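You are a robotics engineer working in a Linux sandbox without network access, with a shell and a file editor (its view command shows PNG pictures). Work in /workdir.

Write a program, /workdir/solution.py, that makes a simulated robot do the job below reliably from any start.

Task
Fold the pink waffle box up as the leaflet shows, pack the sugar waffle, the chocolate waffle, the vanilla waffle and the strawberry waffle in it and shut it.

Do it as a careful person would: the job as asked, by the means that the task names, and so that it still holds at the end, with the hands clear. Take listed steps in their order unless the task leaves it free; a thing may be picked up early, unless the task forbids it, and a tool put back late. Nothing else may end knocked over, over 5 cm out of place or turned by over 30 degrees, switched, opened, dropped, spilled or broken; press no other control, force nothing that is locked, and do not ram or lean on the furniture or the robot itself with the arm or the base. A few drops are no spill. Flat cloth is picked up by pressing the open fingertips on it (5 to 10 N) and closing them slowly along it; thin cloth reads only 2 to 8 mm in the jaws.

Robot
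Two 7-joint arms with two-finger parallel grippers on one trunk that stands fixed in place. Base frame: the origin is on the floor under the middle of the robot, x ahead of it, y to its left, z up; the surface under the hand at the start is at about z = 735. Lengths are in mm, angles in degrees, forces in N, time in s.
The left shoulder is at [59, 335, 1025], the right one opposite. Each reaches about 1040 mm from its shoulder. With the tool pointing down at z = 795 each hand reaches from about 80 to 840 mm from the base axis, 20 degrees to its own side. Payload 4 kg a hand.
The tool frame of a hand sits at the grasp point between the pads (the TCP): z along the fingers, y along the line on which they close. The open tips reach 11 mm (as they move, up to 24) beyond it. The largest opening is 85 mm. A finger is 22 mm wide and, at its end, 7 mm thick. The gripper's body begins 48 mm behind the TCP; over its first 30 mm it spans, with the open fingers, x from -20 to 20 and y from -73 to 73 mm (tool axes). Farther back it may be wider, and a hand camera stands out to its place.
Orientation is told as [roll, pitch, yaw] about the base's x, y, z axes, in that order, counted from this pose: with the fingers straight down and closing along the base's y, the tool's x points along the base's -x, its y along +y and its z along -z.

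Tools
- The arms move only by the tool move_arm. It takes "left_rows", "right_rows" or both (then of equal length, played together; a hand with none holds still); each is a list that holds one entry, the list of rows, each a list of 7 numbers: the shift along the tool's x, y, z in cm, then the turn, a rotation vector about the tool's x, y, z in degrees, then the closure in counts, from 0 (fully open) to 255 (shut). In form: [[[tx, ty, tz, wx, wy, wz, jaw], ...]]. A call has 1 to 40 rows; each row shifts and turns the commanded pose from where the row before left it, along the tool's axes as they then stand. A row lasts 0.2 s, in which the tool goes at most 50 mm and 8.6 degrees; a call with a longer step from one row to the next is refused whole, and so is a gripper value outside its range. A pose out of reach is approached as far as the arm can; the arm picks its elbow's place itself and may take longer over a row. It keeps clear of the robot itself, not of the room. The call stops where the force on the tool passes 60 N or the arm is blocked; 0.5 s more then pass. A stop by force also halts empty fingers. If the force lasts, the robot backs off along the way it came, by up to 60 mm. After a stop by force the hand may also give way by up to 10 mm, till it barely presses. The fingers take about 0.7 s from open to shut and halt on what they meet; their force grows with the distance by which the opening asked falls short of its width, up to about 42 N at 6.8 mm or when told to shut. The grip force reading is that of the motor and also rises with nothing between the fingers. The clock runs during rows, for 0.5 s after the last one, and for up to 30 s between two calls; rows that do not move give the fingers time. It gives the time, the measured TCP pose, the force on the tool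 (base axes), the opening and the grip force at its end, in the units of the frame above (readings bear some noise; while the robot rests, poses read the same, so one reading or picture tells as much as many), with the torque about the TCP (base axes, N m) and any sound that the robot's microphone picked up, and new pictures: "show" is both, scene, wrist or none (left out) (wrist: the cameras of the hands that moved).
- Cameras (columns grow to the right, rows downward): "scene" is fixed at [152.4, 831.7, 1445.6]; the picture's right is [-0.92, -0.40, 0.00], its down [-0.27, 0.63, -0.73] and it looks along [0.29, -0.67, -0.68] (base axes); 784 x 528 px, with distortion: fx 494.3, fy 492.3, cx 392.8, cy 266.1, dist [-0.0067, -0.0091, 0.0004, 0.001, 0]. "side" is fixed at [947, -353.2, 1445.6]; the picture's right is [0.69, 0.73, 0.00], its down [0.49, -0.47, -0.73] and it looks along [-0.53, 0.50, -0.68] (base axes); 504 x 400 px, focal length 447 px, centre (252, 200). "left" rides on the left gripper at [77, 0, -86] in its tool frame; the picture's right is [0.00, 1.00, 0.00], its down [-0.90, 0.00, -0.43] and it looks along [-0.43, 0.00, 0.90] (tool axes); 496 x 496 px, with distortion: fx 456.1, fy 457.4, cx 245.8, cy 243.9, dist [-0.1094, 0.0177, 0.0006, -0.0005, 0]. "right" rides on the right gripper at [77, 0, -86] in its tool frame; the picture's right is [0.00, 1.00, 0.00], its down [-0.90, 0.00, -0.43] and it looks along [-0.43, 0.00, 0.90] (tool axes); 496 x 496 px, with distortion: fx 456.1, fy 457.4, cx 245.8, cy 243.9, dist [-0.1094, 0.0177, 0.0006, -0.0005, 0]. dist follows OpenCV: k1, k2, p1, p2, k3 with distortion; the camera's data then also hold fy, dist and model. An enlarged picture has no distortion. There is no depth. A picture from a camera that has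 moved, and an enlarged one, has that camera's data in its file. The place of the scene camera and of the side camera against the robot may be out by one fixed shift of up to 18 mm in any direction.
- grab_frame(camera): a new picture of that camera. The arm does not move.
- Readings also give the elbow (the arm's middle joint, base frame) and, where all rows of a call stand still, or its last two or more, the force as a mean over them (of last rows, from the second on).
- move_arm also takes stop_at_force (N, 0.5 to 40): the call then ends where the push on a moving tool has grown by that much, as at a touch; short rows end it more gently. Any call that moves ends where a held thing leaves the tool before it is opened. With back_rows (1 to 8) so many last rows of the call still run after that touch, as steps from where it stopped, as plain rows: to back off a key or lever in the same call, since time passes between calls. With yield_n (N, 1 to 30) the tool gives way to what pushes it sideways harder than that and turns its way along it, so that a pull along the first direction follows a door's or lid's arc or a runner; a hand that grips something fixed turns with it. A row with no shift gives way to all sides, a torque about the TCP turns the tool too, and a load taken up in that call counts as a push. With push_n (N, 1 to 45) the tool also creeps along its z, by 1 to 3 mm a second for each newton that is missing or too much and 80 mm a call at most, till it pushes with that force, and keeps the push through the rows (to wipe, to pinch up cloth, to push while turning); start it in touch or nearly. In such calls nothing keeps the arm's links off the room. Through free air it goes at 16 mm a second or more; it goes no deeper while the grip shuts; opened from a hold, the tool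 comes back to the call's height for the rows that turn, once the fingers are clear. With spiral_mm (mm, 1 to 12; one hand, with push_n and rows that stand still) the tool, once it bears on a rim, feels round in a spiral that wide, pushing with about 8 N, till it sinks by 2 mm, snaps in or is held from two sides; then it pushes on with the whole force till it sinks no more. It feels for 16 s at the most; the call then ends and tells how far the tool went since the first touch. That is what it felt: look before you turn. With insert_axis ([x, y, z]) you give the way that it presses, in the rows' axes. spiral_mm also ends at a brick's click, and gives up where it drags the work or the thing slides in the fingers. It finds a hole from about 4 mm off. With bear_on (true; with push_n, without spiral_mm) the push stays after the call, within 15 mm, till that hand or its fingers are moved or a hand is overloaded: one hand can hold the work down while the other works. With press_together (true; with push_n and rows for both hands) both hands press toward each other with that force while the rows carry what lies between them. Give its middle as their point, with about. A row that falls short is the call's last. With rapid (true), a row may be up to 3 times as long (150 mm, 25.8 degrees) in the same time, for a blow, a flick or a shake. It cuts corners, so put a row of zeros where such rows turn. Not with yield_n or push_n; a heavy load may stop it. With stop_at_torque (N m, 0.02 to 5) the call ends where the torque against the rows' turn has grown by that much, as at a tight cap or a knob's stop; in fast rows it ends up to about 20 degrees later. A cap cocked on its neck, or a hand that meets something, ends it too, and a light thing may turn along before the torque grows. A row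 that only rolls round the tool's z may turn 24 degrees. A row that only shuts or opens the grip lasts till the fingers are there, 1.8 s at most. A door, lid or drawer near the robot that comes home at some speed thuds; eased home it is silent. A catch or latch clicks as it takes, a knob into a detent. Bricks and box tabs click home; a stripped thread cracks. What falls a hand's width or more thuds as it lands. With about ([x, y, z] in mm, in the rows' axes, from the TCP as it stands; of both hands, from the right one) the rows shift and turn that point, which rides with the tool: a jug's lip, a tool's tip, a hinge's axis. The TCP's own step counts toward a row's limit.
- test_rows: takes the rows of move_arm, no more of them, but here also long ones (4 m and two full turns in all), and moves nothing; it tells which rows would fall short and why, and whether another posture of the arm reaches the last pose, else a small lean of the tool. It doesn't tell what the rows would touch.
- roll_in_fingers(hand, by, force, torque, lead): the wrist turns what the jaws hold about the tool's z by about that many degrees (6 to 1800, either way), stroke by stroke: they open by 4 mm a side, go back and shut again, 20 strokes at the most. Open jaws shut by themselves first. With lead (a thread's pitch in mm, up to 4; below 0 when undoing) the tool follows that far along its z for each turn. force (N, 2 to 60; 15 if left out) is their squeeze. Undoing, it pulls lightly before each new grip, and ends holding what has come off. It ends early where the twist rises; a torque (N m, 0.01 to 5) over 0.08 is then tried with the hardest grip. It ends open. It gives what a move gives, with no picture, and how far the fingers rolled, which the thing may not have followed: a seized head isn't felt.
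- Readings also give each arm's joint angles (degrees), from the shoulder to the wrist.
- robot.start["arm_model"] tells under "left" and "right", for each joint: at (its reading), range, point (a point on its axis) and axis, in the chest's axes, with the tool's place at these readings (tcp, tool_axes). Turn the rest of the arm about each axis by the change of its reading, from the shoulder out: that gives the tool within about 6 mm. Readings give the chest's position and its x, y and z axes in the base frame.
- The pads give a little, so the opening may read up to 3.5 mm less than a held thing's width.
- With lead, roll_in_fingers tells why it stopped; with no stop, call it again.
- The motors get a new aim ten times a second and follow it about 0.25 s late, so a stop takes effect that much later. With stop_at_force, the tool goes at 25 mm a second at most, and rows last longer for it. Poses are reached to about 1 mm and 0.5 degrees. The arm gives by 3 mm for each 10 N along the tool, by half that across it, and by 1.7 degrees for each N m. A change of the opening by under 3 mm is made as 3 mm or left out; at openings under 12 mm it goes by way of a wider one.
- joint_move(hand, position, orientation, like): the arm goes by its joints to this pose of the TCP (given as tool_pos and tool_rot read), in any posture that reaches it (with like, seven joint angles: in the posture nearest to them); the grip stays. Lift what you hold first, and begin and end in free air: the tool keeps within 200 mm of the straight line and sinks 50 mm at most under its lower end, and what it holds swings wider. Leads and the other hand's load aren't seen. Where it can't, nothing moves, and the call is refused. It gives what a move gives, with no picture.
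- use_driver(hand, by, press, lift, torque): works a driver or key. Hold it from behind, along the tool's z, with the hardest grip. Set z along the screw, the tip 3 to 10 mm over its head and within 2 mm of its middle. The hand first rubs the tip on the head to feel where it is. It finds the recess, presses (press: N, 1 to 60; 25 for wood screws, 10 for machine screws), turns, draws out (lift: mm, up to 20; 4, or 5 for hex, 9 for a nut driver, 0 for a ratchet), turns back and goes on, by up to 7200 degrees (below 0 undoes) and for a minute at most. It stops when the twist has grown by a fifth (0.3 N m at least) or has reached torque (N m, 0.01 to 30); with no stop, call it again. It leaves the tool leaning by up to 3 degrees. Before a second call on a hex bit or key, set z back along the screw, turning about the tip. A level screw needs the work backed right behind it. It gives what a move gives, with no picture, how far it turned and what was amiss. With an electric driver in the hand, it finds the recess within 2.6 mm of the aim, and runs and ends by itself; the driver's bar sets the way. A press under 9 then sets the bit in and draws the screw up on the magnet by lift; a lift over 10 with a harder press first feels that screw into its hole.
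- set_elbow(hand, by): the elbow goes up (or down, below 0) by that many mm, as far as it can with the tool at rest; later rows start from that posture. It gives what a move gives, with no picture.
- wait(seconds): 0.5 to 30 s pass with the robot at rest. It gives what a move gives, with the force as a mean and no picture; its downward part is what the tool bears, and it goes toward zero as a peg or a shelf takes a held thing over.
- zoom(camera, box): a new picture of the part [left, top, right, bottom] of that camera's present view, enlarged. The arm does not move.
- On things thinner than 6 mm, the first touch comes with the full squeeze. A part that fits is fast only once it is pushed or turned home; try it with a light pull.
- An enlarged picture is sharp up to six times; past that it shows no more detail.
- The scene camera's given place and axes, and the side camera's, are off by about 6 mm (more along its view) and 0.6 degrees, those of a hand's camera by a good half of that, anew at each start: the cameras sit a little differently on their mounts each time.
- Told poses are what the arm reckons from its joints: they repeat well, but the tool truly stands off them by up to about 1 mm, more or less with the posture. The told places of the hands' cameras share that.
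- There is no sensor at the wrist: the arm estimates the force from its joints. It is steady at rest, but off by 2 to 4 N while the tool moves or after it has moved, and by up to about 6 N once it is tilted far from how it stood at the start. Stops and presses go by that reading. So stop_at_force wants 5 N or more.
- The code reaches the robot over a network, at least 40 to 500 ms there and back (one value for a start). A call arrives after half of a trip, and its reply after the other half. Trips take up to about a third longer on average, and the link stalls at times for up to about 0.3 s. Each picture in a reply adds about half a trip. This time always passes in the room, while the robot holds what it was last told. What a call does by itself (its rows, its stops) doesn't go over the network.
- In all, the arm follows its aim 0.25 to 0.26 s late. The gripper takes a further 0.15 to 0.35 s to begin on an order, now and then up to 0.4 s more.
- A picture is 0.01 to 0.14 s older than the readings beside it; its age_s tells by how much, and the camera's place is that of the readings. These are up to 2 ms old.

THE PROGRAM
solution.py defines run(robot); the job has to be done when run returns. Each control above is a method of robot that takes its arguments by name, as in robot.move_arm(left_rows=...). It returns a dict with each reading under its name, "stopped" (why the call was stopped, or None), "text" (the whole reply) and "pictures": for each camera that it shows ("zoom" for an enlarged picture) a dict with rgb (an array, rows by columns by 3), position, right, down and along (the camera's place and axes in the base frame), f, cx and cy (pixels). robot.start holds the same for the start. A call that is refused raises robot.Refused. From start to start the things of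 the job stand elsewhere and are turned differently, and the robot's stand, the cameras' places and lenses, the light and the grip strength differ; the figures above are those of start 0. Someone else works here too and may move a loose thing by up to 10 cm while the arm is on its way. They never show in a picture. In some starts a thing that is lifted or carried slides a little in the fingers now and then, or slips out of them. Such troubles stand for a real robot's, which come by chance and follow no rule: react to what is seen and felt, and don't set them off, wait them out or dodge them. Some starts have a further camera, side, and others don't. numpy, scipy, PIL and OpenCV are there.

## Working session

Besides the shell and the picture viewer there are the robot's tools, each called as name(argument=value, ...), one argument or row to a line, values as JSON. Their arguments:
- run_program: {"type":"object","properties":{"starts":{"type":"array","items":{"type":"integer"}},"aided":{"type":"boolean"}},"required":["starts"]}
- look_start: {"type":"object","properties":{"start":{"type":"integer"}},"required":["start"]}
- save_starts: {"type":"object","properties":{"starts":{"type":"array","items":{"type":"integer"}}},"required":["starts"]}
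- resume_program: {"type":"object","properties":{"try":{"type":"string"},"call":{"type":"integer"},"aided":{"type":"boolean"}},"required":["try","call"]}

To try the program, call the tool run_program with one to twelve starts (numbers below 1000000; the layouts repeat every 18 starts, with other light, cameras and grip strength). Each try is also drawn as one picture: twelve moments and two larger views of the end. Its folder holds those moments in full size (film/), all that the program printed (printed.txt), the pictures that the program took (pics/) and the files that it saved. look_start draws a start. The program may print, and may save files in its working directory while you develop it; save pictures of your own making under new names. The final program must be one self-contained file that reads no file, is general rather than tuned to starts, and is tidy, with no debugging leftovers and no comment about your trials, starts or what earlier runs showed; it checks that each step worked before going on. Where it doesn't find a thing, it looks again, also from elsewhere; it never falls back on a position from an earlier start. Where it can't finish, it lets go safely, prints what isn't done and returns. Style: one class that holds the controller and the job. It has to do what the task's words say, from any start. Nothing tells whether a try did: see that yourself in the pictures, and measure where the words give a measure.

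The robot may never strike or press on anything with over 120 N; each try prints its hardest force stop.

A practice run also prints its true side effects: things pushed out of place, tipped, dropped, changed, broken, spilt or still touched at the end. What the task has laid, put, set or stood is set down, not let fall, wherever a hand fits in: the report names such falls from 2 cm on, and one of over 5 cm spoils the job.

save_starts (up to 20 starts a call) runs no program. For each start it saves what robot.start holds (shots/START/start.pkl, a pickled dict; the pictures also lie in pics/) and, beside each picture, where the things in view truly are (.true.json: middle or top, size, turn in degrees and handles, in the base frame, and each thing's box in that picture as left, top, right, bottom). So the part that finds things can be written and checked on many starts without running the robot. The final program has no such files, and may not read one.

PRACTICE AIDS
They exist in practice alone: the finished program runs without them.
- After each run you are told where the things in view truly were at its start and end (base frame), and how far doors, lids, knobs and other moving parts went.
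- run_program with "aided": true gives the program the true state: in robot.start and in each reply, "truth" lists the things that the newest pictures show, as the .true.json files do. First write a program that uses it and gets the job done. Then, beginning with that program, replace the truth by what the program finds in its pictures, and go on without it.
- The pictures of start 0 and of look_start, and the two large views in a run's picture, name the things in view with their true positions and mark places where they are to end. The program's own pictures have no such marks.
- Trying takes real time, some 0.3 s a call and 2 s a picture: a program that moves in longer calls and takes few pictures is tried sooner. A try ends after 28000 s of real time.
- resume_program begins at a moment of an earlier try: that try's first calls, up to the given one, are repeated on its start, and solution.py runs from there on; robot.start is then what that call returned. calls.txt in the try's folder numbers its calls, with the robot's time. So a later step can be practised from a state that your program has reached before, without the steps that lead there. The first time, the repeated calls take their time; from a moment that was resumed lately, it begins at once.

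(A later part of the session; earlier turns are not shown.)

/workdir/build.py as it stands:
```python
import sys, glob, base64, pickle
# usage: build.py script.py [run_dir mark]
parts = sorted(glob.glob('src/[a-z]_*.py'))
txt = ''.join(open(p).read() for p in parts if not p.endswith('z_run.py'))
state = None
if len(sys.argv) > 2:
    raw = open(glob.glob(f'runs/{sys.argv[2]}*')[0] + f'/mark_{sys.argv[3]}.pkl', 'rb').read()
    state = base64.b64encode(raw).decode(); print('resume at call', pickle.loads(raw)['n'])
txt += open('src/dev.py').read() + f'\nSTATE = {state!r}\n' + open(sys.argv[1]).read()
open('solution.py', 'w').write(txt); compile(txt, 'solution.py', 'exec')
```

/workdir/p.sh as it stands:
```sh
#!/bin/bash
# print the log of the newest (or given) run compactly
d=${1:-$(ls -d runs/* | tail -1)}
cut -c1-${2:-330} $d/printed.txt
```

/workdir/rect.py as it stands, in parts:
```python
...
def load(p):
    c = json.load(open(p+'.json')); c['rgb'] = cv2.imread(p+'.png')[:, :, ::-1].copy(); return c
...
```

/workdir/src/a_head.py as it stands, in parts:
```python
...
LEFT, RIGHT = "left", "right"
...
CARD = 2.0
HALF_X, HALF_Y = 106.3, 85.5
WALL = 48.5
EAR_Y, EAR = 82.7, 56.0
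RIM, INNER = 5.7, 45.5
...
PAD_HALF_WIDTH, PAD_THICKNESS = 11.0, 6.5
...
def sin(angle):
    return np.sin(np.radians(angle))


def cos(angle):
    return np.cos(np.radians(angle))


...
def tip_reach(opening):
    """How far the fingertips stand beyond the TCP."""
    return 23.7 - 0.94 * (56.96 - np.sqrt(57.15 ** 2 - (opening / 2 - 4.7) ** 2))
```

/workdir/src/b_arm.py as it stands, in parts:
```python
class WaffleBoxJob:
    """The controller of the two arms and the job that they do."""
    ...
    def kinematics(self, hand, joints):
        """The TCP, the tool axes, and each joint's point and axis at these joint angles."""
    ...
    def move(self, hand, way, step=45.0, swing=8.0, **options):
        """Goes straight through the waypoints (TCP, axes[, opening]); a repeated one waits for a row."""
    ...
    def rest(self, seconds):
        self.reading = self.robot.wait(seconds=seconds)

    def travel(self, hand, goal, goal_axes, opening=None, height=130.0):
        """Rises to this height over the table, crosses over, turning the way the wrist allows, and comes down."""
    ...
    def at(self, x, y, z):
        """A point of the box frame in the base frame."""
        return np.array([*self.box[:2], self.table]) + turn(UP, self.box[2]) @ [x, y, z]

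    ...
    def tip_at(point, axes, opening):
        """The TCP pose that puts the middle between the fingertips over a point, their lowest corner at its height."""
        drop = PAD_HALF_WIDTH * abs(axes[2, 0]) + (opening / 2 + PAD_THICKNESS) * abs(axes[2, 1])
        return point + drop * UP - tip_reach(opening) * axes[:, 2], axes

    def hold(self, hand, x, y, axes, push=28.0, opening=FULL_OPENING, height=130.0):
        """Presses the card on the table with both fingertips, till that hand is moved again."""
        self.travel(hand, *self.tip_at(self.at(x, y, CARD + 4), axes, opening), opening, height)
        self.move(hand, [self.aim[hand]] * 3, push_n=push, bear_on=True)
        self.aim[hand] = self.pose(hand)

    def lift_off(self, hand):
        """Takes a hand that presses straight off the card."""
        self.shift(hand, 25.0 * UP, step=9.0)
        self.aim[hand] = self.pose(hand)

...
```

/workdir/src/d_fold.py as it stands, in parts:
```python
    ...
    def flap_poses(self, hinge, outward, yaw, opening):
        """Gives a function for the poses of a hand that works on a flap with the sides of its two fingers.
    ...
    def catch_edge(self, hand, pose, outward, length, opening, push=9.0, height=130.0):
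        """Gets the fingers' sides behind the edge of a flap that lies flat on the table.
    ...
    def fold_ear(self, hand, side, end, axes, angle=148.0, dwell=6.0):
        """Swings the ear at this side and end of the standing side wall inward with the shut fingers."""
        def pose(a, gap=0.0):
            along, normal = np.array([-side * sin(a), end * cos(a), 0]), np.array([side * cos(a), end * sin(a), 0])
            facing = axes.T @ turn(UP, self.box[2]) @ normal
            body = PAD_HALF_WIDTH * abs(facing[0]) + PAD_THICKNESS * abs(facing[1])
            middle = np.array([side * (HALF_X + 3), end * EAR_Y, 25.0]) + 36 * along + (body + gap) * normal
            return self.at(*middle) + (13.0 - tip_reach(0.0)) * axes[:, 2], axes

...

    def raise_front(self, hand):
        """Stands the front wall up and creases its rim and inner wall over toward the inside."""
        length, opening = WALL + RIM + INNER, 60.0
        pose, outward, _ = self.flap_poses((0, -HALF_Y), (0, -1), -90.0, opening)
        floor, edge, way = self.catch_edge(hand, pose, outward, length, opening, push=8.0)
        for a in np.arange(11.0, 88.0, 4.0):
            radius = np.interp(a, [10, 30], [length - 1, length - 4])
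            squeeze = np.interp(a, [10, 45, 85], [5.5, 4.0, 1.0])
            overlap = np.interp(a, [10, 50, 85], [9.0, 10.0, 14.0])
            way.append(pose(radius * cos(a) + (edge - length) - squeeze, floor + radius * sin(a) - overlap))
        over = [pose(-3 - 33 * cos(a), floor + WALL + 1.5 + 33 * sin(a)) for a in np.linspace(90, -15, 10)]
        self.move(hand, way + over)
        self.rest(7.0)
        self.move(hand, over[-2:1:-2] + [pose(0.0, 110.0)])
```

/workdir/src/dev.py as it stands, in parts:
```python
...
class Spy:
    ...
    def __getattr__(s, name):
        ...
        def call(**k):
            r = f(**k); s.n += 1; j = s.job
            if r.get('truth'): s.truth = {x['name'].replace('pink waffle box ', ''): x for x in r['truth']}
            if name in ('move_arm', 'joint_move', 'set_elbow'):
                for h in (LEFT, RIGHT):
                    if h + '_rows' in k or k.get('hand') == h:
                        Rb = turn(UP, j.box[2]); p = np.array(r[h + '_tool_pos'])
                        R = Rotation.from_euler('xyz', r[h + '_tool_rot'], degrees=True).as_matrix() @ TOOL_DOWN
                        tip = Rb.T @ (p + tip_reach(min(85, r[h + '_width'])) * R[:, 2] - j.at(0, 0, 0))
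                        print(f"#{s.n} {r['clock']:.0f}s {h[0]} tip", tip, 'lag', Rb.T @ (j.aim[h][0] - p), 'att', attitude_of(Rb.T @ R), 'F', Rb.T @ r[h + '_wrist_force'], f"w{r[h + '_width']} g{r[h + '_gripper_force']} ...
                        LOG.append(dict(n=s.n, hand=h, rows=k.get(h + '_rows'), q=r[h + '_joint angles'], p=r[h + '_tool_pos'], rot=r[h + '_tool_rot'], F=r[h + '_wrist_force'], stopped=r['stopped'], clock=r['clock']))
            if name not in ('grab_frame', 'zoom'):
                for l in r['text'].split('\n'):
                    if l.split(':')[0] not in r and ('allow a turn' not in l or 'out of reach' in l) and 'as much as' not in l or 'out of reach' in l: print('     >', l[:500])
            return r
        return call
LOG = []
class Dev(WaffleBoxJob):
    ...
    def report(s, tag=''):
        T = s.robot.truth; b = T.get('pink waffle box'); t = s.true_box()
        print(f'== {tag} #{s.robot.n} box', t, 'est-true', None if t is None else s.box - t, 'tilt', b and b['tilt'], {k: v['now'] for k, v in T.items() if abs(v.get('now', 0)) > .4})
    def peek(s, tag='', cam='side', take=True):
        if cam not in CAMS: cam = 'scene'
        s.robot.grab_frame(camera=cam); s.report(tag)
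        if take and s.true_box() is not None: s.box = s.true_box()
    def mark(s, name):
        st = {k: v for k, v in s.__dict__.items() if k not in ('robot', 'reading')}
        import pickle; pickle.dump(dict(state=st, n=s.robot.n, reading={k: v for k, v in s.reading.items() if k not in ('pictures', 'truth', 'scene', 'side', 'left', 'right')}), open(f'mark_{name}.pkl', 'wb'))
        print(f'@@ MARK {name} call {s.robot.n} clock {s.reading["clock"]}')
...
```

resume_program(
  try="runs/015_start1",
  call=29,
  aided=true,
)

```text
start 1: the program ran to its end; ended at 126 s after 25 calls; force stops 0; side effects: waffle box is still touched; picture: runs/016_start1/film.png
truly, at the start (base frame, mm): pink waffle box middle [380.0, 149.0, 736.0], turned -6.0 degrees; sugar waffle middle [392.0, -152.0, 749.0], turned 135.0 degrees; pink waffle box inside top [380.0, 150.0, 737.0], turned -6.0 degrees; chocolate waffle middle [336.0, -204.0, 749.0], turned 130.0 degrees; vanilla waffle middle [470.0, -235.0, 749.0], turned 132.0 degrees; strawberry waffle middle [415.0, -287.0, 749.0], turned 136.0 degrees; pink waffle box right side middle [510.0, 136.0, 736.0], turned to 0.0 degrees (shut 90.0, open 0.0); waffle box leaflet middle [738.0, 118.0, 868.0], turned -92.0 degrees; pink waffle box right front ear middle [498.0, 24.0, 736.0], turned to -0.0 degrees (shut 90.0, open 0.0); pink waffle box right back ear middle [521.0, 244.0, 736.0], turned to 0.0 degrees (shut 90.0, open 0.0); pink waffle box front wall middle [368.0, 39.0, 736.0], turned to -0.0 degrees (shut 90.0, open 0.0); pink waffle box wall top middle [366.0, 13.0, 736.0], turned to -0.0 degrees (shut 90.0, open 0.0); pink waffle box back wall middle [391.0, 258.0, 736.0],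 turned to -0.0 degrees (shut 90.0, open 0.0); pink waffle box inner wall middle [363.0, -14.0, 736.0], turned to -0.0 degrees (shut 90.0, open 0.0); pink waffle box right lid wing middle [523.0, 354.0, 736.0], turned to 0.0 degrees (shut 90.0, open 0.0); waffle tray middle [403.0, -219.0, 741.0], turned 43.0 degrees
truly, at the end (base frame, mm): pink waffle box middle [400.0, 187.0, 736.0], turned -3.0 degrees; sugar waffle middle [392.0, -152.0, 749.0], turned 135.0 degrees; pink waffle box inside top [400.0, 189.0, 737.0], turned -3.0 degrees; chocolate waffle middle [336.0, -204.0, 749.0], turned 130.0 degrees; vanilla waffle middle [470.0, -235.0, 749.0], turned 132.0 degrees; strawberry waffle middle [415.0, -287.0, 749.0], turned 136.0 degrees; pink waffle box right back ear middle [490.0, 267.0, 766.0], turned to 88.5 degrees (shut 90.0, open 0.0); pink waffle box left side middle [284.0, 193.0, 759.0], turned to 66.3 degrees (shut 90.0, open 0.0); pink waffle box left front ear middle [307.0, 108.0, 770.0], turned to 87.5 degrees (shut 90.0, open 0.0); pink waffle box back wall middle [405.0, 297.0, 736.0], turned to 0.0 degrees (shut 90.0, open 0.0); pink waffle box left back ear middle [312.0, 275.0, 769.0], turned to 88.5 degrees (shut 90.0, open 0.0); pink waffle box right side middle [512.0, 182.0, 760.0], turned to 75.8 degrees (shut 90.0, open 0.0); pink waffle box right lid wing middle [531.0, 401.0, 736.0], turned to 0.0 degrees (shut 90.0, open 0.0); pink waffle box front wall middle [395.0, 78.0, 736.0], turned to 0.0 degrees (shut 90.0, open 0.0); pink waffle box lid middle [410.0, 403.0, 736.0], turned to -0.0 degrees (shut 90.0, open 0.0); pink waffle box wall top middle [394.0, 50.0, 736.0], turned to -0.0 degrees (shut 90.0, open 0.0)
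truly, parts that move: pink waffle box right side turns from 90 (shut) to 0 (open) degrees: 0 at the start, 0 to 133.7 on the way, 75.8 at the end; pink waffle box right front ear turns from 90 (shut) to 0 (open) degrees: -0 at the start, -0 to 154.6 on the way, 90.9 at the end; pink waffle box right back ear turns from 90 (shut) to 0 (open) degrees: 0 at the start, 0 to 151.1 on the way, 88.5 at the end; pink waffle box front wall turns from 90 (shut) to 0 (open) degrees: -0 at the start, -0 to -0 on the way, 0 at the end; pink waffle box wall top turns from 90 (shut) to 0 (open) degrees: -0 at the start, -0 to -0 on the way, -0 at the end; pink waffle box back wall turns from 90 (shut) to 0 (open) degrees: -0 at the start, -0 to -0 on the way, 0 at the end; pink waffle box inner wall turns from 90 (shut) to 0 (open) degrees: -0 at the start, -0 to -0 on the way, -0 at the end; pink waffle box right lid wing turns from 90 (shut) to 0 (open) degrees: 0 at the start, 0 to 0 on the way, 0 at the end
: 78.4, 'left side': 78.4}
#35 79s r tip [-140.9  121.1   13.1] lag [-0.3 -0.1 -0.9] att [ -0.1  -4.9 -10. ] F [-0.4  0.6 -0.4] w0.0 g26.4 q [ 57  63 -37  67  45  53  78] 
#36 83s r tip [-78.2  60.5  12.1] lag [-0.2  0.5  0.1] att [ -0.1  -4.8 -10. ] F [1.8 0.6 1.7] w0.0 g26.0 q [ 47  59 -37  77  45  47  82] 
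#38 91s r tip [-80.1 116.5  19.9] lag [-2.1 -2.2 -7.6] att [ -0.1  -4.8 -10.1] F [ 3.4  0.5 10. ] w0.0 g26.0 q [ 52  64 -38  62  44  55  86] 
== near back #39 box [401.4 186.2  -2.2] est-true [0.2 0.  0. ] tilt 0 {'left back ear': 88.6, 'right side': 78.4, 'left side': 67.2}
#40 93s r tip [-147.9  -20.2   74.9] lag [0.1 0.3 0.2] att [  0.1 -15.2  -0.2] F [-0.3  1.5 -1.2] w0.0 g26.3 q [ 59  47 -33  89  47  58  66] 
#41 94s l tip [59.2 -8.3 14.7] lag [ 3.9 -0.  14.7] att [-0.5 14.9 -0.1] F [-0.5 -1.   0. ] w85.2 g0.1 q [ -1  54 -32  93  25  56 143] 
#42 96s l tip [140.5 -18.9  80.3] lag [-0.6 -1.1 -0.5] att [0.1 0.2 0.1] F [-1.5 -1.2 -0.8] w7.9 g2.1 q [  0  45 -33  89  28  55 141] 
#43 98s r tip [-60.1  -0.5   8.3] lag [0.  0.4 0.4] att [ -0.2 -14.7   0.4] F [0.6 0.3 0. ] w84.8 g0.0 q [ 53  58 -30  81  51  53  74] 
#44 100s r tip [-58.8   0.7   5.1] lag [-1.3 -1.1  3.3] att [ -0.1 -14.6   0.2] F [-5.5 -3.  16.4] w86.0 g2.6 q [ 53  58 -29  80  51  53  74] 
#45 101s l tip [ 141.5 -120.2   12.4] lag [-0.2  1.5 -0.3] att [0.1 4.7 0.1] F [-0.4 -1.5  0.2] w0.0 g17.8 q [ 12  57 -32  77  28  58 134] 
#46 105s l tip [ 77.9 -58.   12.2] lag [ 0.4 -0.9 -0.1] att [ 0.1  5.1 -0.2] F [-0.2 -2.1  1.3] w0.0 g17.6 q [  6  50 -31  96  29  48 133] 
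#48 112s l tip [  81.2 -111.8   11.6] lag [ 0.8 -0.1  0.5] att [ 0.2  5.2 -0.3] F [-1.1  0.4  0.1] w0.0 g17.9 q [ 12  52 -31  90  28  51 129] 
#49 115s l tip [140.6 119.3  11.6] lag [ 0.5 -0.6  0.5] att [ 0.1  5.2 -0.1] F [-0.8 -0.7 -0.3] w0.0 g17.4 q [-15  52 -31  90  31  52 154] 
#50 118s l tip [77.9 59.  12.6] lag [ 0.5 -0.1 -0.5] att [0.  4.9 0.1] F [ 0.1  0.4 -0.2] w0.0 g17.5 q [ -9  46 -30 103  30  44 144] 
#52 126s l tip [ 82.1 112.2  11.8] lag [ 0.  -0.3  0.3] att [0.  4.9 0.3] F [-1.1 -0.8 -0.2] w0.0 g17.7 q [-16  47 -31 103  31  44 150] 
== ears #53 box [400.  187.4  -2.6] est-true [ 1.4 -1.2  0.4] tilt 0 {'right back ear': 88.7, 'left side': 66.3, 'left front ear': 87.5, 'left back ear': 88.5, 'right side': 75.8}
== ears #54 box [400.  187.4  -2.6] est-true [0. 0. 0.] tilt 0 {'right back ear': 88.5, 'left side': 66.3, 'left front ear': 87.5, 'left back ear': 88.5, 'right side': 75.8}
@@ MARK ears call 54 clock 126.2
```

```bash
cd /workdir && ./p.sh runs/016_start1 240 | head -14
```

```text
#30 64s r tip [-140.7 -119.2   10.6] lag [-0.5  0.6  1.5] att [ 0.3 -4.9 -0.2] F [ 1.   0.7 -0.3] w0.0 g26.1 q [ 37  52 -49 107  60  50  60] 
#31 68s r tip [-77.6 -58.4  12.8] lag [-0.6 -0.4 -0.7] att [-0.2 -5.  -0.3] F [ 0.5 -1.3  0.4] w0.0 g25.8 q [ 36  58 -50  90  57  57  72] 
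#33 76s r tip [ -81.7 -112.3   12.2] lag [-0.4  0.4 -0.1] att [-0.1 -4.9 -0.2] F [ 0.5  2.3 -1.4] w0.0 g26.3 q [ 31  54 -49 101  58  52  69] 
== near front #34 box [401.6 186.2  -2.2] est-true [0. 0. 0.] tilt 0 {'left front ear': 87.7, 'right side': 78.4, 'left side': 78.4}
#35 79s r tip [-140.9  121.1   13.1] lag [-0.3 -0.1 -0.9] att [ -0.1  -4.9 -10. ] F [-0.4  0.6 -0.4] w0.0 g26.4 q [ 57  63 -37  67  45  53  78] 
#36 83s r tip [-78.2  60.5  12.1] lag [-0.2  0.5  0.1] att [ -0.1  -4.8 -10. ] F [1.8 0.6 1.7] w0.0 g26.0 q [ 47  59 -37  77  45  47  82] 
#38 91s r tip [-80.1 116.5  19.9] lag [-2.1 -2.2 -7.6] att [ -0.1  -4.8 -10.1] F [ 3.4  0.5 10. ] w0.0 g26.0 q [ 52  64 -38  62  44  55  86] 
== near back #39 box [401.4 186.2  -2.2] est-true [0.2 0.  0. ] tilt 0 {'left back ear': 88.6, 'right side': 78.4, 'left side': 67.2}
#40 93s r tip [-147.9  -20.2   74.9] lag [0.1 0.3 0.2] att [  0.1 -15.2  -0.2] F [-0.3  1.5 -1.2] w0.0 g26.3 q [ 59  47 -33  89  47  58  66] 
#41 94s l tip [59.2 -8.3 14.7] lag [ 3.9 -0.  14.7] att [-0.5 14.9 -0.1] F [-0.5 -1.   0. ] w85.2 g0.1 q [ -1  54 -32  93  25  56 143] 
#42 96s l tip [140.5 -18.9  80.3] lag [-0.6 -1.1 -0.5] att [0.1 0.2 0.1] F [-1.5 -1.2 -0.8] w7.9 g2.1 q [  0  45 -33  89  28  55 141] 
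#43 98s r tip [-60.1  -0.5   8.3] lag [0.  0.4 0.4] att [ -0.2 -14.7   0.4] F [0.6 0.3 0. ] w84.8 g0.0 q [ 53  58 -30  81  51  53  74] 
#44 100s r tip [-58.8   0.7   5.1] lag [-1.3 -1.1  3.3] att [ -0.1 -14.6   0.2] F [-5.5 -3.  16.4] w86.0 g2.6 q [ 53  58 -29  80  51  53  74] 
#45 101s l tip [ 141.5 -120.2   12.4] lag [-0.2  1.5 -0.3] att [0.1 4.7 0.1] F [-0.4 -1.5  0.2] w0.0 g17.8 q [ 12  57 -32  77  28  58 134] 
```

View /workdir/runs/016_start1/film.png

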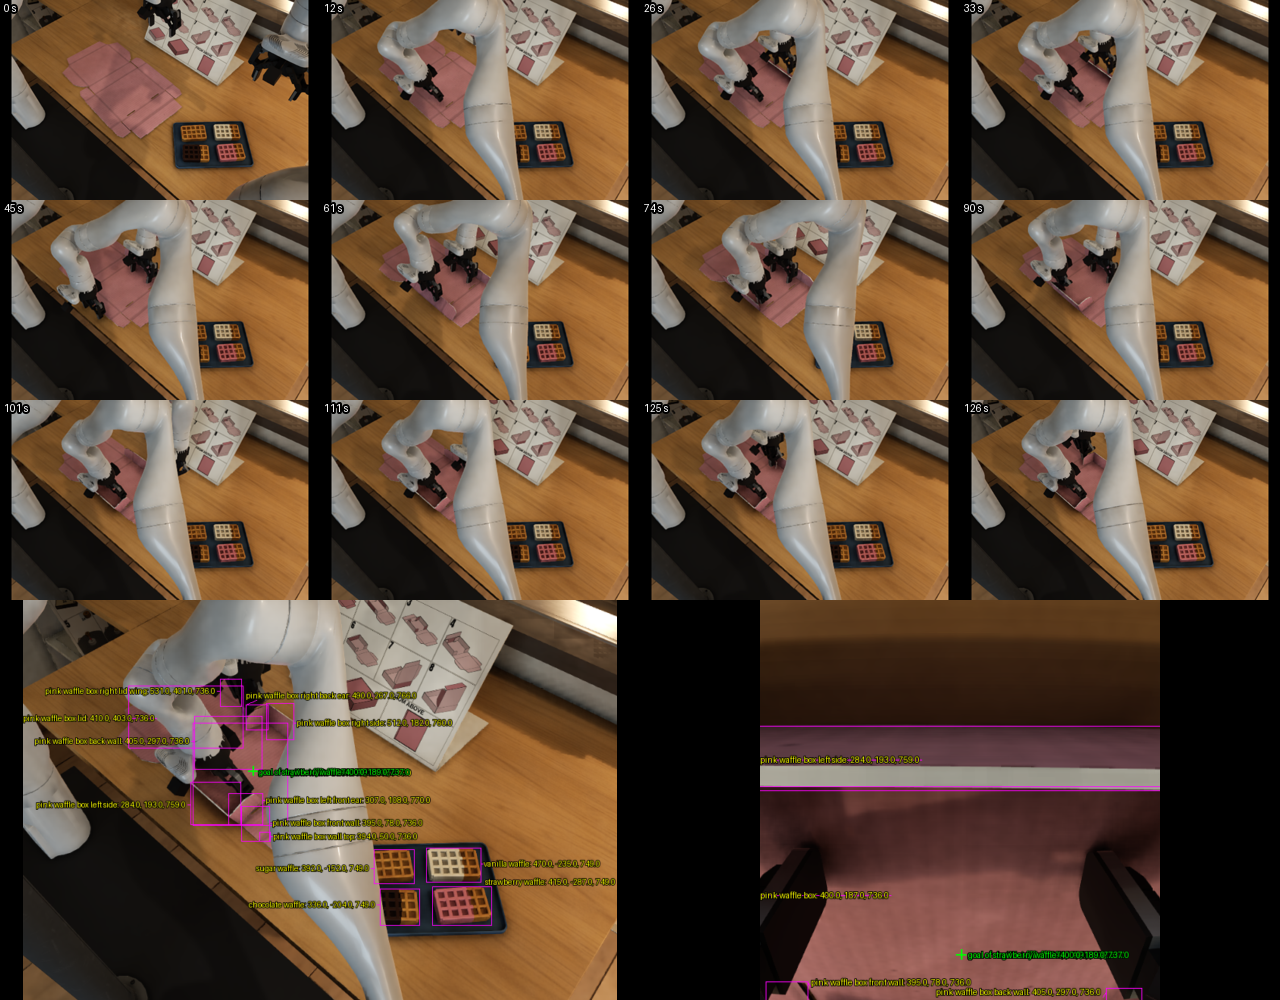

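```bash
cd /workdir && python3 - <<'E'
p='/workdir/src/dev.py'; s=open(p).read()
s=s.replace("""            return r
        return call""","""                extra = {a: b for a, b in r.items() if a not in s.start and a not in ('stopped', 'text', 'pictures', 'truth') and 'mean' not in a}
                if extra: print('     +', str(extra)[:300])
            return r
        return call""")
s=s.replace("""{k: v['now'] for k, v in T.items() if abs(v.get('now', 0)) > .4})""","""' '.join(f"{''.join(w[0] for w in k.split()) if ' ' in k else k}={v['now']}" for k, v in sorted(T.items()) if abs(v.get('now', 0)) > .4))""")
open(p,'w').write(s)
p='/workdir/src/d_fold.py'; s=open(p).read()
s=s.replace("end * EAR_Y, 25.0])","end * EAR_Y, 40.0])").replace("(13.0 - tip_reach(0.0))","(10.0 - tip_reach(0.0))")
b=s.index('    def raise_front(')
s=s[:b]+'''    def raise_front(self, hand):
        """Lifts the front wall, with the rim and the inner wall that hang on it, off the table and stands it up."""
        length, opening = WALL + RIM + INNER, 60.0
        pose, outward, _ = self.flap_poses((0, -HALF_Y), (0, -1), 90.0, opening)
        floor, edge, way = self.catch_edge(hand, pose, outward, length, opening, push=7.0)
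        for a in np.arange(11.0, 88.0, 4.0):
            radius = np.interp(a, [10, 30], [length - 1, length - 3])
            squeeze = np.interp(a, [10, 45, 85], [5.0, 4.0, 1.0])
            overlap = np.interp(a, [10, 50, 85], [9.0, 11.0, 18.0])
            way.append(pose(radius * cos(a) + (edge - length) - squeeze, floor + radius * sin(a) - overlap))
        self.move(hand, way)
        self.rest(2.0)
        self.move(hand, [pose(40.0, 70.0), pose(100.0, 55.0), pose(115.0, 55.0)], step=20.0)

    def roll_front(self, hand):
        """Rolls the inner wall over the ears with one finger, while the other backs the front wall, and pinches it home."""
        axes = self.axes(0, -8)

        def pose(inner, height, opening):
            return (*self.tip_at(self.at(0, inner - opening / 2, height), axes, opening), opening)

        self.move(hand, [pose(-190.0, 55.0, 40.0)])
        way = [pose(-150.0, 62.0, 40.0), pose(-118.0, 74.0, 40.0)]
        way += [pose(-83 + 32 * cos(a) - PAD_THICKNESS, 51 + 32 * sin(a), 40.0) for a in np.linspace(95, 0, 9)]
        self.move(hand, way, step=12.0)
        self.hook("flat")
        way = []
        for a, radius, gap in [(10, 24, 6), (20, 25, 2), (32, 27, 0), (45, 30, 0), (55, 32, 0), (65, 34, 0), (73, 35, 0), (80, 36, 0)]:
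            inner = -79.5 + radius * cos(a)
            way.append(pose(inner, 50 - radius * sin(a), inner + HALF_Y + CARD / 2 + gap))
        self.move(hand, way)
        self.hook("down")
        self.move(hand, [pose(-81.0, 14.0, 4.0)] * 5)
        self.hook("pinched")
        self.move(hand, [pose(-68.0, 14.0, 30.0)] * 3 + [pose(-68.0, 80.0, 30.0)])
'''
open(p,'w').write(s)
E
cat > exp.py <<'E'
def script(j):
    Dev.hook = lambda s, tag: s.peek(tag, take=False)
    j.fold_ear(RIGHT, -1, -1, j.axes(0, -5))
    j.fold_ear(RIGHT, -1, 1, j.axes(0, -5, -8))
    j.travel(RIGHT, *j.tip_at(j.at(-150, -20, 80), j.axes(0, -15), 70), 85, height=80)
    j.lift_off(LEFT)
    j.travel(LEFT, *j.tip_at(j.at(140, -20, 80), j.axes(0), 0), 0, height=80)
    j.hold(RIGHT, -45, 0, j.axes(0, -15), push=20, height=80)
    j.fold_ear(LEFT, 1, 1, j.axes(0, 5))
    j.fold_ear(LEFT, 1, -1, j.axes(0, 5))
    j.travel(LEFT, *j.tip_at(j.at(120, 80, 90), j.axes(0), 0), 85, height=90)
    j.lift_off(RIGHT)
    j.travel(RIGHT, *j.tip_at(j.at(0, -200, 90), j.axes(90), 60), 60, height=90)
    j.hold(LEFT, 0, 88, j.axes(0, 10), height=90)
    j.peek('ears'); j.mark('ears')
    j.raise_front(RIGHT)
    j.peek('raised'); j.mark('raised')
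    j.roll_front(RIGHT)
    j.peek('rolled'); j.peek('rolled', 'scene'); j.mark('rolled')
E
python3 build.py exp.py 015_start1 near
```

```text
resume at call 29
```

resume_program(
  try="runs/015_start1",
  call=29,
  aided=true,
)

```text
start 1: the program ran to its end; ended at 79 s after 5 calls; force stops 0; side effects: waffle box is still touched; picture: runs/017_start1/film.png
truly, at the start (base frame, mm): pink waffle box middle [380.0, 149.0, 736.0], turned -6.0 degrees; sugar waffle middle [392.0, -152.0, 749.0], turned 135.0 degrees; pink waffle box inside top [380.0, 150.0, 737.0], turned -6.0 degrees; chocolate waffle middle [336.0, -204.0, 749.0], turned 130.0 degrees; vanilla waffle middle [470.0, -235.0, 749.0], turned 132.0 degrees; strawberry waffle middle [415.0, -287.0, 749.0], turned 136.0 degrees; pink waffle box right side middle [510.0, 136.0, 736.0], turned to 0.0 degrees (shut 90.0, open 0.0); waffle box leaflet middle [738.0, 118.0, 868.0], turned -92.0 degrees; pink waffle box right front ear middle [498.0, 24.0, 736.0], turned to -0.0 degrees (shut 90.0, open 0.0); pink waffle box right back ear middle [521.0, 244.0, 736.0], turned to 0.0 degrees (shut 90.0, open 0.0); pink waffle box front wall middle [368.0, 39.0, 736.0], turned to -0.0 degrees (shut 90.0, open 0.0); pink waffle box wall top middle [366.0, 13.0, 736.0], turned to -0.0 degrees (shut 90.0, open 0.0); pink waffle box back wall middle [391.0, 258.0, 736.0], turned to -0.0 degrees (shut 90.0, open 0.0); pink waffle box inner wall middle [363.0, -14.0, 736.0], turned to -0.0 degrees (shut 90.0, open 0.0); pink waffle box right lid wing middle [523.0, 354.0, 736.0], turned to 0.0 degrees (shut 90.0, open 0.0); waffle tray middle [403.0, -219.0, 741.0], turned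 43.0 degrees
truly, at the end (base frame, mm): pink waffle box middle [403.0, 187.0, 736.0], turned -2.0 degrees; sugar waffle middle [392.0, -152.0, 749.0], turned 135.0 degrees; pink waffle box inside top [403.0, 189.0, 737.0], turned -2.0 degrees; chocolate waffle middle [336.0, -204.0, 749.0], turned 130.0 degrees; vanilla waffle middle [470.0, -235.0, 749.0], turned 132.0 degrees; strawberry waffle middle [415.0, -287.0, 749.0], turned 136.0 degrees; pink waffle box right side middle [514.0, 183.0, 760.0], turned to 78.3 degrees (shut 90.0, open 0.0); pink waffle box left back ear middle [295.0, 301.0, 759.0], turned to -0.0 degrees (shut 90.0, open 0.0); pink waffle box front wall middle [399.0, 77.0, 736.0], turned to -0.0 degrees (shut 90.0, open 0.0); pink waffle box left side middle [291.0, 192.0, 760.0], turned to 75.0 degrees (shut 90.0, open 0.0); pink waffle box right back ear middle [518.0, 293.0, 760.0], turned to 0.1 degrees (shut 90.0, open 0.0); pink waffle box back wall middle [407.0, 297.0, 736.0], turned to 0.0 degrees (shut 90.0, open 0.0); pink waffle box wall top middle [398.0, 50.0, 736.0], turned to 0.4 degrees (shut 90.0, open 0.0); pink waffle box left lid wing middle [290.0, 411.0, 736.0], turned to 0.0 degrees (shut 90.0, open 0.0); pink waffle box inner wall middle [397.0, 24.0, 736.0], turned to -0.0 degrees (shut 90.0, open 0.0); pink waffle box left front ear middle [316.0, 105.0, 767.0], turned to 83.8 degrees (shut 90.0, open 0.0)
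truly, parts that move: pink waffle box right side turns from 90 (shut) to 0 (open) degrees: 0 at the start, 0 to 78.4 on the way, 78.3 at the end; pink waffle box right front ear turns from 90 (shut) to 0 (open) degrees: -0 at the start, -0 to -0 on the way, 0 at the end; pink waffle box right back ear turns from 90 (shut) to 0 (open) degrees: 0 at the start, 0 to 0.1 on the way, 0.1 at the end; pink waffle box front wall turns from 90 (shut) to 0 (open) degrees: -0 at the start, -0 to -0 on the way, -0 at the end; pink waffle box wall top turns from 90 (shut) to 0 (open) degrees: -0 at the start, -0 to 0.4 on the way, 0.4 at the end; pink waffle box back wall turns from 90 (shut) to 0 (open) degrees: -0 at the start, -0 to -0 on the way, 0 at the end; pink waffle box inner wall turns from 90 (shut) to 0 (open) degrees: -0 at the start, -0 to -0 on the way, -0 at the end; pink waffle box right lid wing turns from 90 (shut) to 0 (open) degrees: 0 at the start, 0 to 0 on the way, 0 at the end
#30 64s r tip [-140.7 -118.9   29.3] lag [-0.7  0.3  0.7] att [ 0.3 -4.9 -0.2] F [ 0.4 -0.1 -0.9] w0.0 g26.1 q [ 36  50 -51 106  57  52  62] 
#31 68s r tip [-77.8 -59.7  29.7] lag [-0.8  0.9  0.3] att [-0.2 -4.9 -0.2] F [ 0.4 -2.2 -0.8] w0.0 g25.7 q [ 35  57 -51  90  56  59  74] 
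#33 76s r tip [ -82.5 -112.    29.6] lag [0.1 0.2 0.4] att [-0.1 -5.  -0.3] F [ 0.9  2.4 -1.8] w0.0 g26.2 q [ 30  53 -51 100  57  54  70] 
#34 79s r tip [-137.   104.8   70.8] lag [ -4.4  15.1 -40.7] att [-0.2 -5.  -7.6] F [ 0.9  0.7 -0.5] w0.0 g25.7 q [ 52  62 -51  64  54  66  76] 
     > right hand out of reach, approached as far as the arm can: row 7 (row 7: the arm would meet the other arm; short by 15.0 mm and 1.0 degrees)
     + {'right hand out of reach, approached as far as the arm can': 'row 7 (row 7: the arm would meet the other arm; short by 15.0 mm and 1.0 degrees)'}
TROUBLE the right hand did not get to its place
```

```bash
cd /workdir && cat > off.py <<'E'
import pickle, glob, numpy as np
txt=''.join(open(p).read() for p in sorted(glob.glob('/workdir/src/[a-z]_*.py')) if 'z_run' not in p)
exec(txt)
np.set_printoptions(precision=1, suppress=True, linewidth=220)
class Fake:
    def __init__(s,k): s.start=pickle.load(open(f'/workdir/shots/{k}/start.pkl','rb'))
def job(k): return WaffleBoxJob(Fake(k))
def chain(j,h,q):
    tcp,ax,pts,d=j.kinematics(h,np.array(q,float)); return np.array([pts[1],pts[3],pts[5],tcp-100*ax[:,2],tcp])
def segd(a,b,c,d):
    t=np.linspace(0,1,41)[:,None]; P=a+t*(b-a); Q=c+t*(d-c); return np.linalg.norm(P[:,None]-Q[None],axis=2).min()
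def table(j,ql,qr):
    L=chain(j,LEFT,ql); R=chain(j,RIGHT,qr)
    return np.array([[segd(L[i],L[i+1],R[k],R[k+1]) for k in range(4)] for i in range(4)]),L,R
E
python3 - <<'E'
from off import *
j=job(1)
for name,ql,qr in [('blocked17',[-1,54,-32,93,25,54,142],[52,62,-51,64,54,66,76]),('ok16',[-1,54,-32,93,25,54,142],[57,63,-37,67,45,53,78]),('ok16b',[-1,54,-32,93,25,54,142],[39,63,-52,78,51,64,80]),('ok15',[0,44,-28,103,31,40,137],[48,63,-44,81,64,61,66])]:
    T,L,R=table(j,ql,qr); print(name); print(T); print(L.ravel()); print(R.ravel())
j=job(8); T,L,R=table(j,[36,50,48,82,-38,66,-162],[24,42,-49,88,44,67,86]); print(T); print(L.ravel()); print(R.ravel())
print(j.arms['left']['range'], j.arms['left']['point'])
E
```

```text
blocked17
[[384.9  86.8  86.8 203. ]
 [353.1 213.5 213.6 305.7]
 [373.1 306.4 265.9 251.4]
 [478.2 389.9 267.3 242.9]]
[  59.9  335.6 1024.8  398.3  342.6 1274.9  542.3  173.2 1052.6  492.5  172.   849.1  468.8  171.5  751.9]
[  64.4 -333.1 1024.8  293.5  -43.5 1226.7  241.8  253.9 1138.7  264.3  283.6  932.5  275.2  297.8  834.2]
ok16
[[362.  105.4 105.4 246.2]
 [347.4 242.5 249.7 358.2]
 [374.1 304.5 268.1 267.5]
 [473.3 351.7 265.2 248. ]]
[  59.9  335.6 1024.8  398.3  342.6 1274.9  542.3  173.2 1052.6  492.5  172.   849.1  468.8  171.5  751.9]
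[  64.7 -332.8 1024.8  268.9  -20.3 1219.2  234.   255.6 1072.4  251.9  289.1  866.4  260.5  305.2  768.1]
ok16b
[[443.  188.5 188.5 310.8]
 [368.  193.6 193.6 293.4]
 [372.3 233.4 186.7 184.9]
 [481.1 299.2 185.9 163.6]]
[  59.9  335.6 1024.8  398.3  342.6 1274.9  542.3  173.2 1052.6  492.5  172.   849.1  468.8  171.5  751.9]
[  63.6 -334.  1024.8  354.6 -101.2 1220.3  309.6  179.4 1085.7  307.9  178.2  876.2  307.1  177.7  776.2]
ok15
[[396.7 184.  184.  329.4]
 [322.3 222.9 237.1 316.6]
 [327.9 235.6 202.2 202. ]
 [453.4 298.4 198.9 179. ]]
[  59.9  335.6 1024.8  350.1  336.5 1329.6  493.3  186.9 1092.9  496.2  186.8  883.4  497.6  186.8  783.4]
[  64.2 -333.4 1024.8  314.9  -57.3 1219.8  246.8  196.4 1046.9  298.   193.5  843.8  322.5  192.1  746.9]
[[372.2 119.7 119.7 291.7]
 [372.2 112.7 112.7 264.7]
 [563.9 296.2 269.4 262.9]
 [662.2 393.3 275.7 260.4]]
[  63.2  334.4 1024.8  327.8  145.1 1291.7  599.3  228.7 1156.5  595.9  230.2  947.   594.3  231.1  847. ]
[  62.5 -334.8 1024.8  317.4 -223.7 1340.7  362.3   60.7 1214.1  395.4   50.9 1007.5  411.3   46.3  908.8]
[[-175.0, 175.0], [-126.0, 126.0], [-175.0, 175.0], [2.0, 145.0], [-175.0, 175.0], [-117.0, 117.0], [-175.0, 175.0]] [[60.0, 330.0, -128.4], [60.5, 335.3, 0.0], [124.6, 335.5, 200.5], [184.7, 324.0, 401.9], [351.2, 201.8, 373.3], [437.6, 142.2, 358.3], [437.3, 142.2, 190.8]]
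```

```bash
cd /workdir && cat > exp.py <<'E'
def script(j):
    Dev.hook = lambda s, tag: s.peek(tag, take=False)
    j.lift_off(LEFT)
    j.travel(LEFT, *j.tip_at(j.at(140, 120, 80), j.axes(0, 8), 0), 0, height=80)
    j.hold(RIGHT, 0, -40, j.axes(90, 0, -15), push=20, height=70)
    j.fold_ear(LEFT, 1, 1, j.axes(0, 8))
    j.fold_ear(LEFT, -1, 1, j.axes(0, 22))
    j.travel(LEFT, *j.tip_at(j.at(0, 110, 90), j.axes(0, 10), 0), 85, height=90)
    j.lift_off(RIGHT)
    j.travel(RIGHT, *j.tip_at(j.at(140, -120, 80), j.axes(90, 0, -8), 0), 0, height=80)
    j.hold(LEFT, 0, 88, j.axes(0, 10), height=90)
    j.fold_ear(RIGHT, 1, -1, j.axes(90, 0, -8))
    j.fold_ear(RIGHT, -1, -1, j.axes(90, 0, -8))
    j.peek('ears'); j.mark('ears')
    j.raise_front(RIGHT)
    j.peek('raised'); j.mark('raised')
    j.roll_front(RIGHT)
    j.peek('rolled'); j.peek('rolled', 'scene'); j.mark('rolled')
E
python3 build.py exp.py 015_start1 near
```

```text
resume at call 29
```

resume_program(
  try="runs/015_start1",
  call=29,
  aided=true,
)

```text
start 1: the program ran to its end; ended at 165 s after 44 calls; force stops 0; side effects: waffle box is still touched; waffle box back is still touched; waffle box inner is still touched; picture: runs/018_start1/film.png
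truly, at the start (base frame, mm): pink waffle box middle [380.0, 149.0, 736.0], turned -6.0 degrees; sugar waffle middle [392.0, -152.0, 749.0], turned 135.0 degrees; pink waffle box inside top [380.0, 150.0, 737.0], turned -6.0 degrees; chocolate waffle middle [336.0, -204.0, 749.0], turned 130.0 degrees; vanilla waffle middle [470.0, -235.0, 749.0], turned 132.0 degrees; strawberry waffle middle [415.0, -287.0, 749.0], turned 136.0 degrees; pink waffle box right side middle [510.0, 136.0, 736.0], turned to 0.0 degrees (shut 90.0, open 0.0); waffle box leaflet middle [738.0, 118.0, 868.0], turned -92.0 degrees; pink waffle box right front ear middle [498.0, 24.0, 736.0], turned to -0.0 degrees (shut 90.0, open 0.0); pink waffle box right back ear middle [521.0, 244.0, 736.0], turned to 0.0 degrees (shut 90.0, open 0.0); pink waffle box front wall middle [368.0, 39.0, 736.0], turned to -0.0 degrees (shut 90.0, open 0.0); pink waffle box wall top middle [366.0, 13.0, 736.0], turned to -0.0 degrees (shut 90.0, open 0.0); pink waffle box back wall middle [391.0, 258.0, 736.0], turned to -0.0 degrees (shut 90.0, open 0.0); pink waffle box inner wall middle [363.0, -14.0, 736.0], turned to -0.0 degrees (shut 90.0, open 0.0); pink waffle box right lid wing middle [523.0, 354.0, 736.0], turned to 0.0 degrees (shut 90.0, open 0.0); waffle tray middle [403.0, -219.0, 741.0], turned 43.0 degrees
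truly, at the end (base frame, mm): pink waffle box middle [428.0, 202.0, 736.0], turned 0.0 degrees; sugar waffle middle [392.0, -152.0, 749.0], turned 135.0 degrees; pink waffle box inside top [428.0, 204.0, 737.0], turned 0.0 degrees; chocolate waffle middle [336.0, -204.0, 749.0], turned 130.0 degrees; vanilla waffle middle [470.0, -235.0, 749.0], turned 132.0 degrees; strawberry waffle middle [415.0, -287.0, 749.0], turned 136.0 degrees; pink waffle box inner wall middle [429.0, 100.0, 805.0], turned to 17.5 degrees (shut 90.0, open 0.0); pink waffle box back wall middle [427.0, 312.0, 736.0], turned to -0.0 degrees (shut 90.0, open 0.0); pink waffle box wall top middle [429.0, 90.0, 780.0], turned to 37.4 degrees (shut 90.0, open 0.0); pink waffle box front wall middle [429.0, 103.0, 757.0], turned to 56.8 degrees (shut 90.0, open 0.0); pink waffle box right back ear middle [514.0, 288.0, 766.0], turned to 84.8 degrees (shut 90.0, open 0.0); pink waffle box left back ear middle [308.0, 311.0, 757.0], turned to -1.4 degrees (shut 90.0, open 0.0); pink waffle box left front ear middle [334.0, 109.0, 771.0], turned to 70.1 degrees (shut 90.0, open 0.0); pink waffle box left side middle [309.0, 201.0, 757.0], turned to 59.7 degrees (shut 90.0, open 0.0); pink waffle box lid middle [426.0, 418.0, 736.0], turned to 0.0 degrees (shut 90.0, open 0.0); pink waffle box right side middle [541.0, 203.0, 760.0], turned to 74.7 degrees (shut 90.0, open 0.0)
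truly, parts that move: pink waffle box right side turns from 90 (shut) to 0 (open) degrees: 0 at the start, 0 to 78.4 on the way, 74.7 at the end; pink waffle box right front ear turns from 90 (shut) to 0 (open) degrees: -0 at the start, -0 to 142.4 on the way, 82.7 at the end; pink waffle box right back ear turns from 90 (shut) to 0 (open) degrees: 0 at the start, 0 to 146.3 on the way, 84.8 at the end; pink waffle box front wall turns from 90 (shut) to 0 (open) degrees: -0 at the start, -9.9 to 58.1 on the way, 56.8 at the end; pink waffle box wall top turns from 90 (shut) to 0 (open) degrees: -0 at the start, -0 to 41.9 on the way, 37.4 at the end; pink waffle box back wall turns from 90 (shut) to 0 (open) degrees: -0 at the start, -0 to 2.2 on the way, -0 at the end; pink waffle box inner wall turns from 90 (shut) to 0 (open) degrees: -0 at the start, -0 to 22.6 on the way, 17.5 at the end; pink waffle box right lid wing turns from 90 (shut) to 0 (open) degrees: 0 at the start, 0 to 0 on the way, 0 at the end
0.1 q [  88   88  110   92  -87  102 -176] 
     > right hand out of reach, approached as far as the arm can: row 8 (row 8: joint 7 at its end (1 is at the shoulder); short by 7.0 mm and 0.0 degrees)
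     + {'right hand out of reach, approached as far as the arm can': 'row 8 (row 8: joint 7 at its end (1 is at the shoulder); short by 7.0 mm and 0.0 degrees)'}
== flat #66 box [428.1 202.4   0.4] est-true [ 0.3  0.4 -0. ] tilt 0 fw=56.2 iw=16.6 lbe=-1.4 lfe=69.5 ls=59.3 rbe=84.8 rfe=82.7 wt=34.6
#67 162s r tip [   0.  -134.9   75.3] lag [ -0.2  55.  -57.7] att [-0.1 -8.   0. ] F [ 1.1 -1.3  1.4] w36.4 g0.1 q [  88   89  112   92  -89  104 -176] 
     > right hand out of reach, approached as far as the arm can: row 1 (row 1: joint 7 at its end (1 is at the shoulder); short by 33.0 mm and 0.0 degrees)
     + {'right hand out of reach, approached as far as the arm can': 'row 1 (row 1: joint 7 at its end (1 is at the shoulder); short by 33.0 mm and 0.0 degrees)'}
== down #68 box [428.1 202.4   0.4] est-true [ 0.3  0.4 -0. ] tilt 0 fw=55.2 iw=16.9 lbe=-1.4 lfe=68.9 ls=59.6 rbe=84.8 rfe=82.7 wt=35.4
#69 163s r tip [  -0.2 -133.7   72.4] lag [  0.2  50.7 -56.9] att [-0.1 -8.   0. ] F [ 0.5 -1.1  0. ] w4.8 g0.1 q [  88   87  110   92  -87  102 -176] 
     > right hand out of reach, approached as far as the arm can: row 1 (row 1: joint 7 at its end (1 is at the shoulder); short by 38.0 mm and 0.0 degrees)
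     + {'right hand out of reach, approached as far as the arm can': 'row 1 (row 1: joint 7 at its end (1 is at the shoulder); short by 38.0 mm and 0.0 degrees)'}
== pinched #70 box [428.1 202.4   0.4] est-true [ 0.3  0.4 -0. ] tilt 0 fw=49.3 iw=14.3 lbe=-1.4 lfe=65.7 ls=61.5 rbe=84.8 rfe=82.7 wt=29.8
#71 165s r tip [  -0.3 -129.7   66.2] lag [ 0.3 47.  15.3] att [ 0.6 -7.8 -0.6] F [ 1.5 -2.   2.6] w29.5 g0.0 q [  89   86  106   92  -86   98 -175] 
     > right hand out of reach, approached as far as the arm can: row 1 (row 1: joint 7 at its end (1 is at the shoulder); short by 30.0 mm and 1.0 degrees)
     + {'right hand out of reach, approached as far as the arm can': 'row 1 (row 1: joint 7 at its end (1 is at the shoulder); short by 30.0 mm and 1.0 degrees)'}
== rolled #72 box [428.1 202.4   0.4] est-true [ 0.3  0.4 -0. ] tilt 0 fw=56.8 iw=17.5 lbe=-1.4 lfe=70.1 ls=59.7 rbe=84.8 rfe=82.7 wt=37.4
== rolled #73 box [428.  202.4   0.4] est-true [0.1 0.  0. ] tilt 0 fw=56.8 iw=17.5 lbe=-1.4 lfe=70.1 ls=59.7 rbe=84.8 rs=74.7 wt=37.4
@@ MARK rolled call 73 clock 164.8
```

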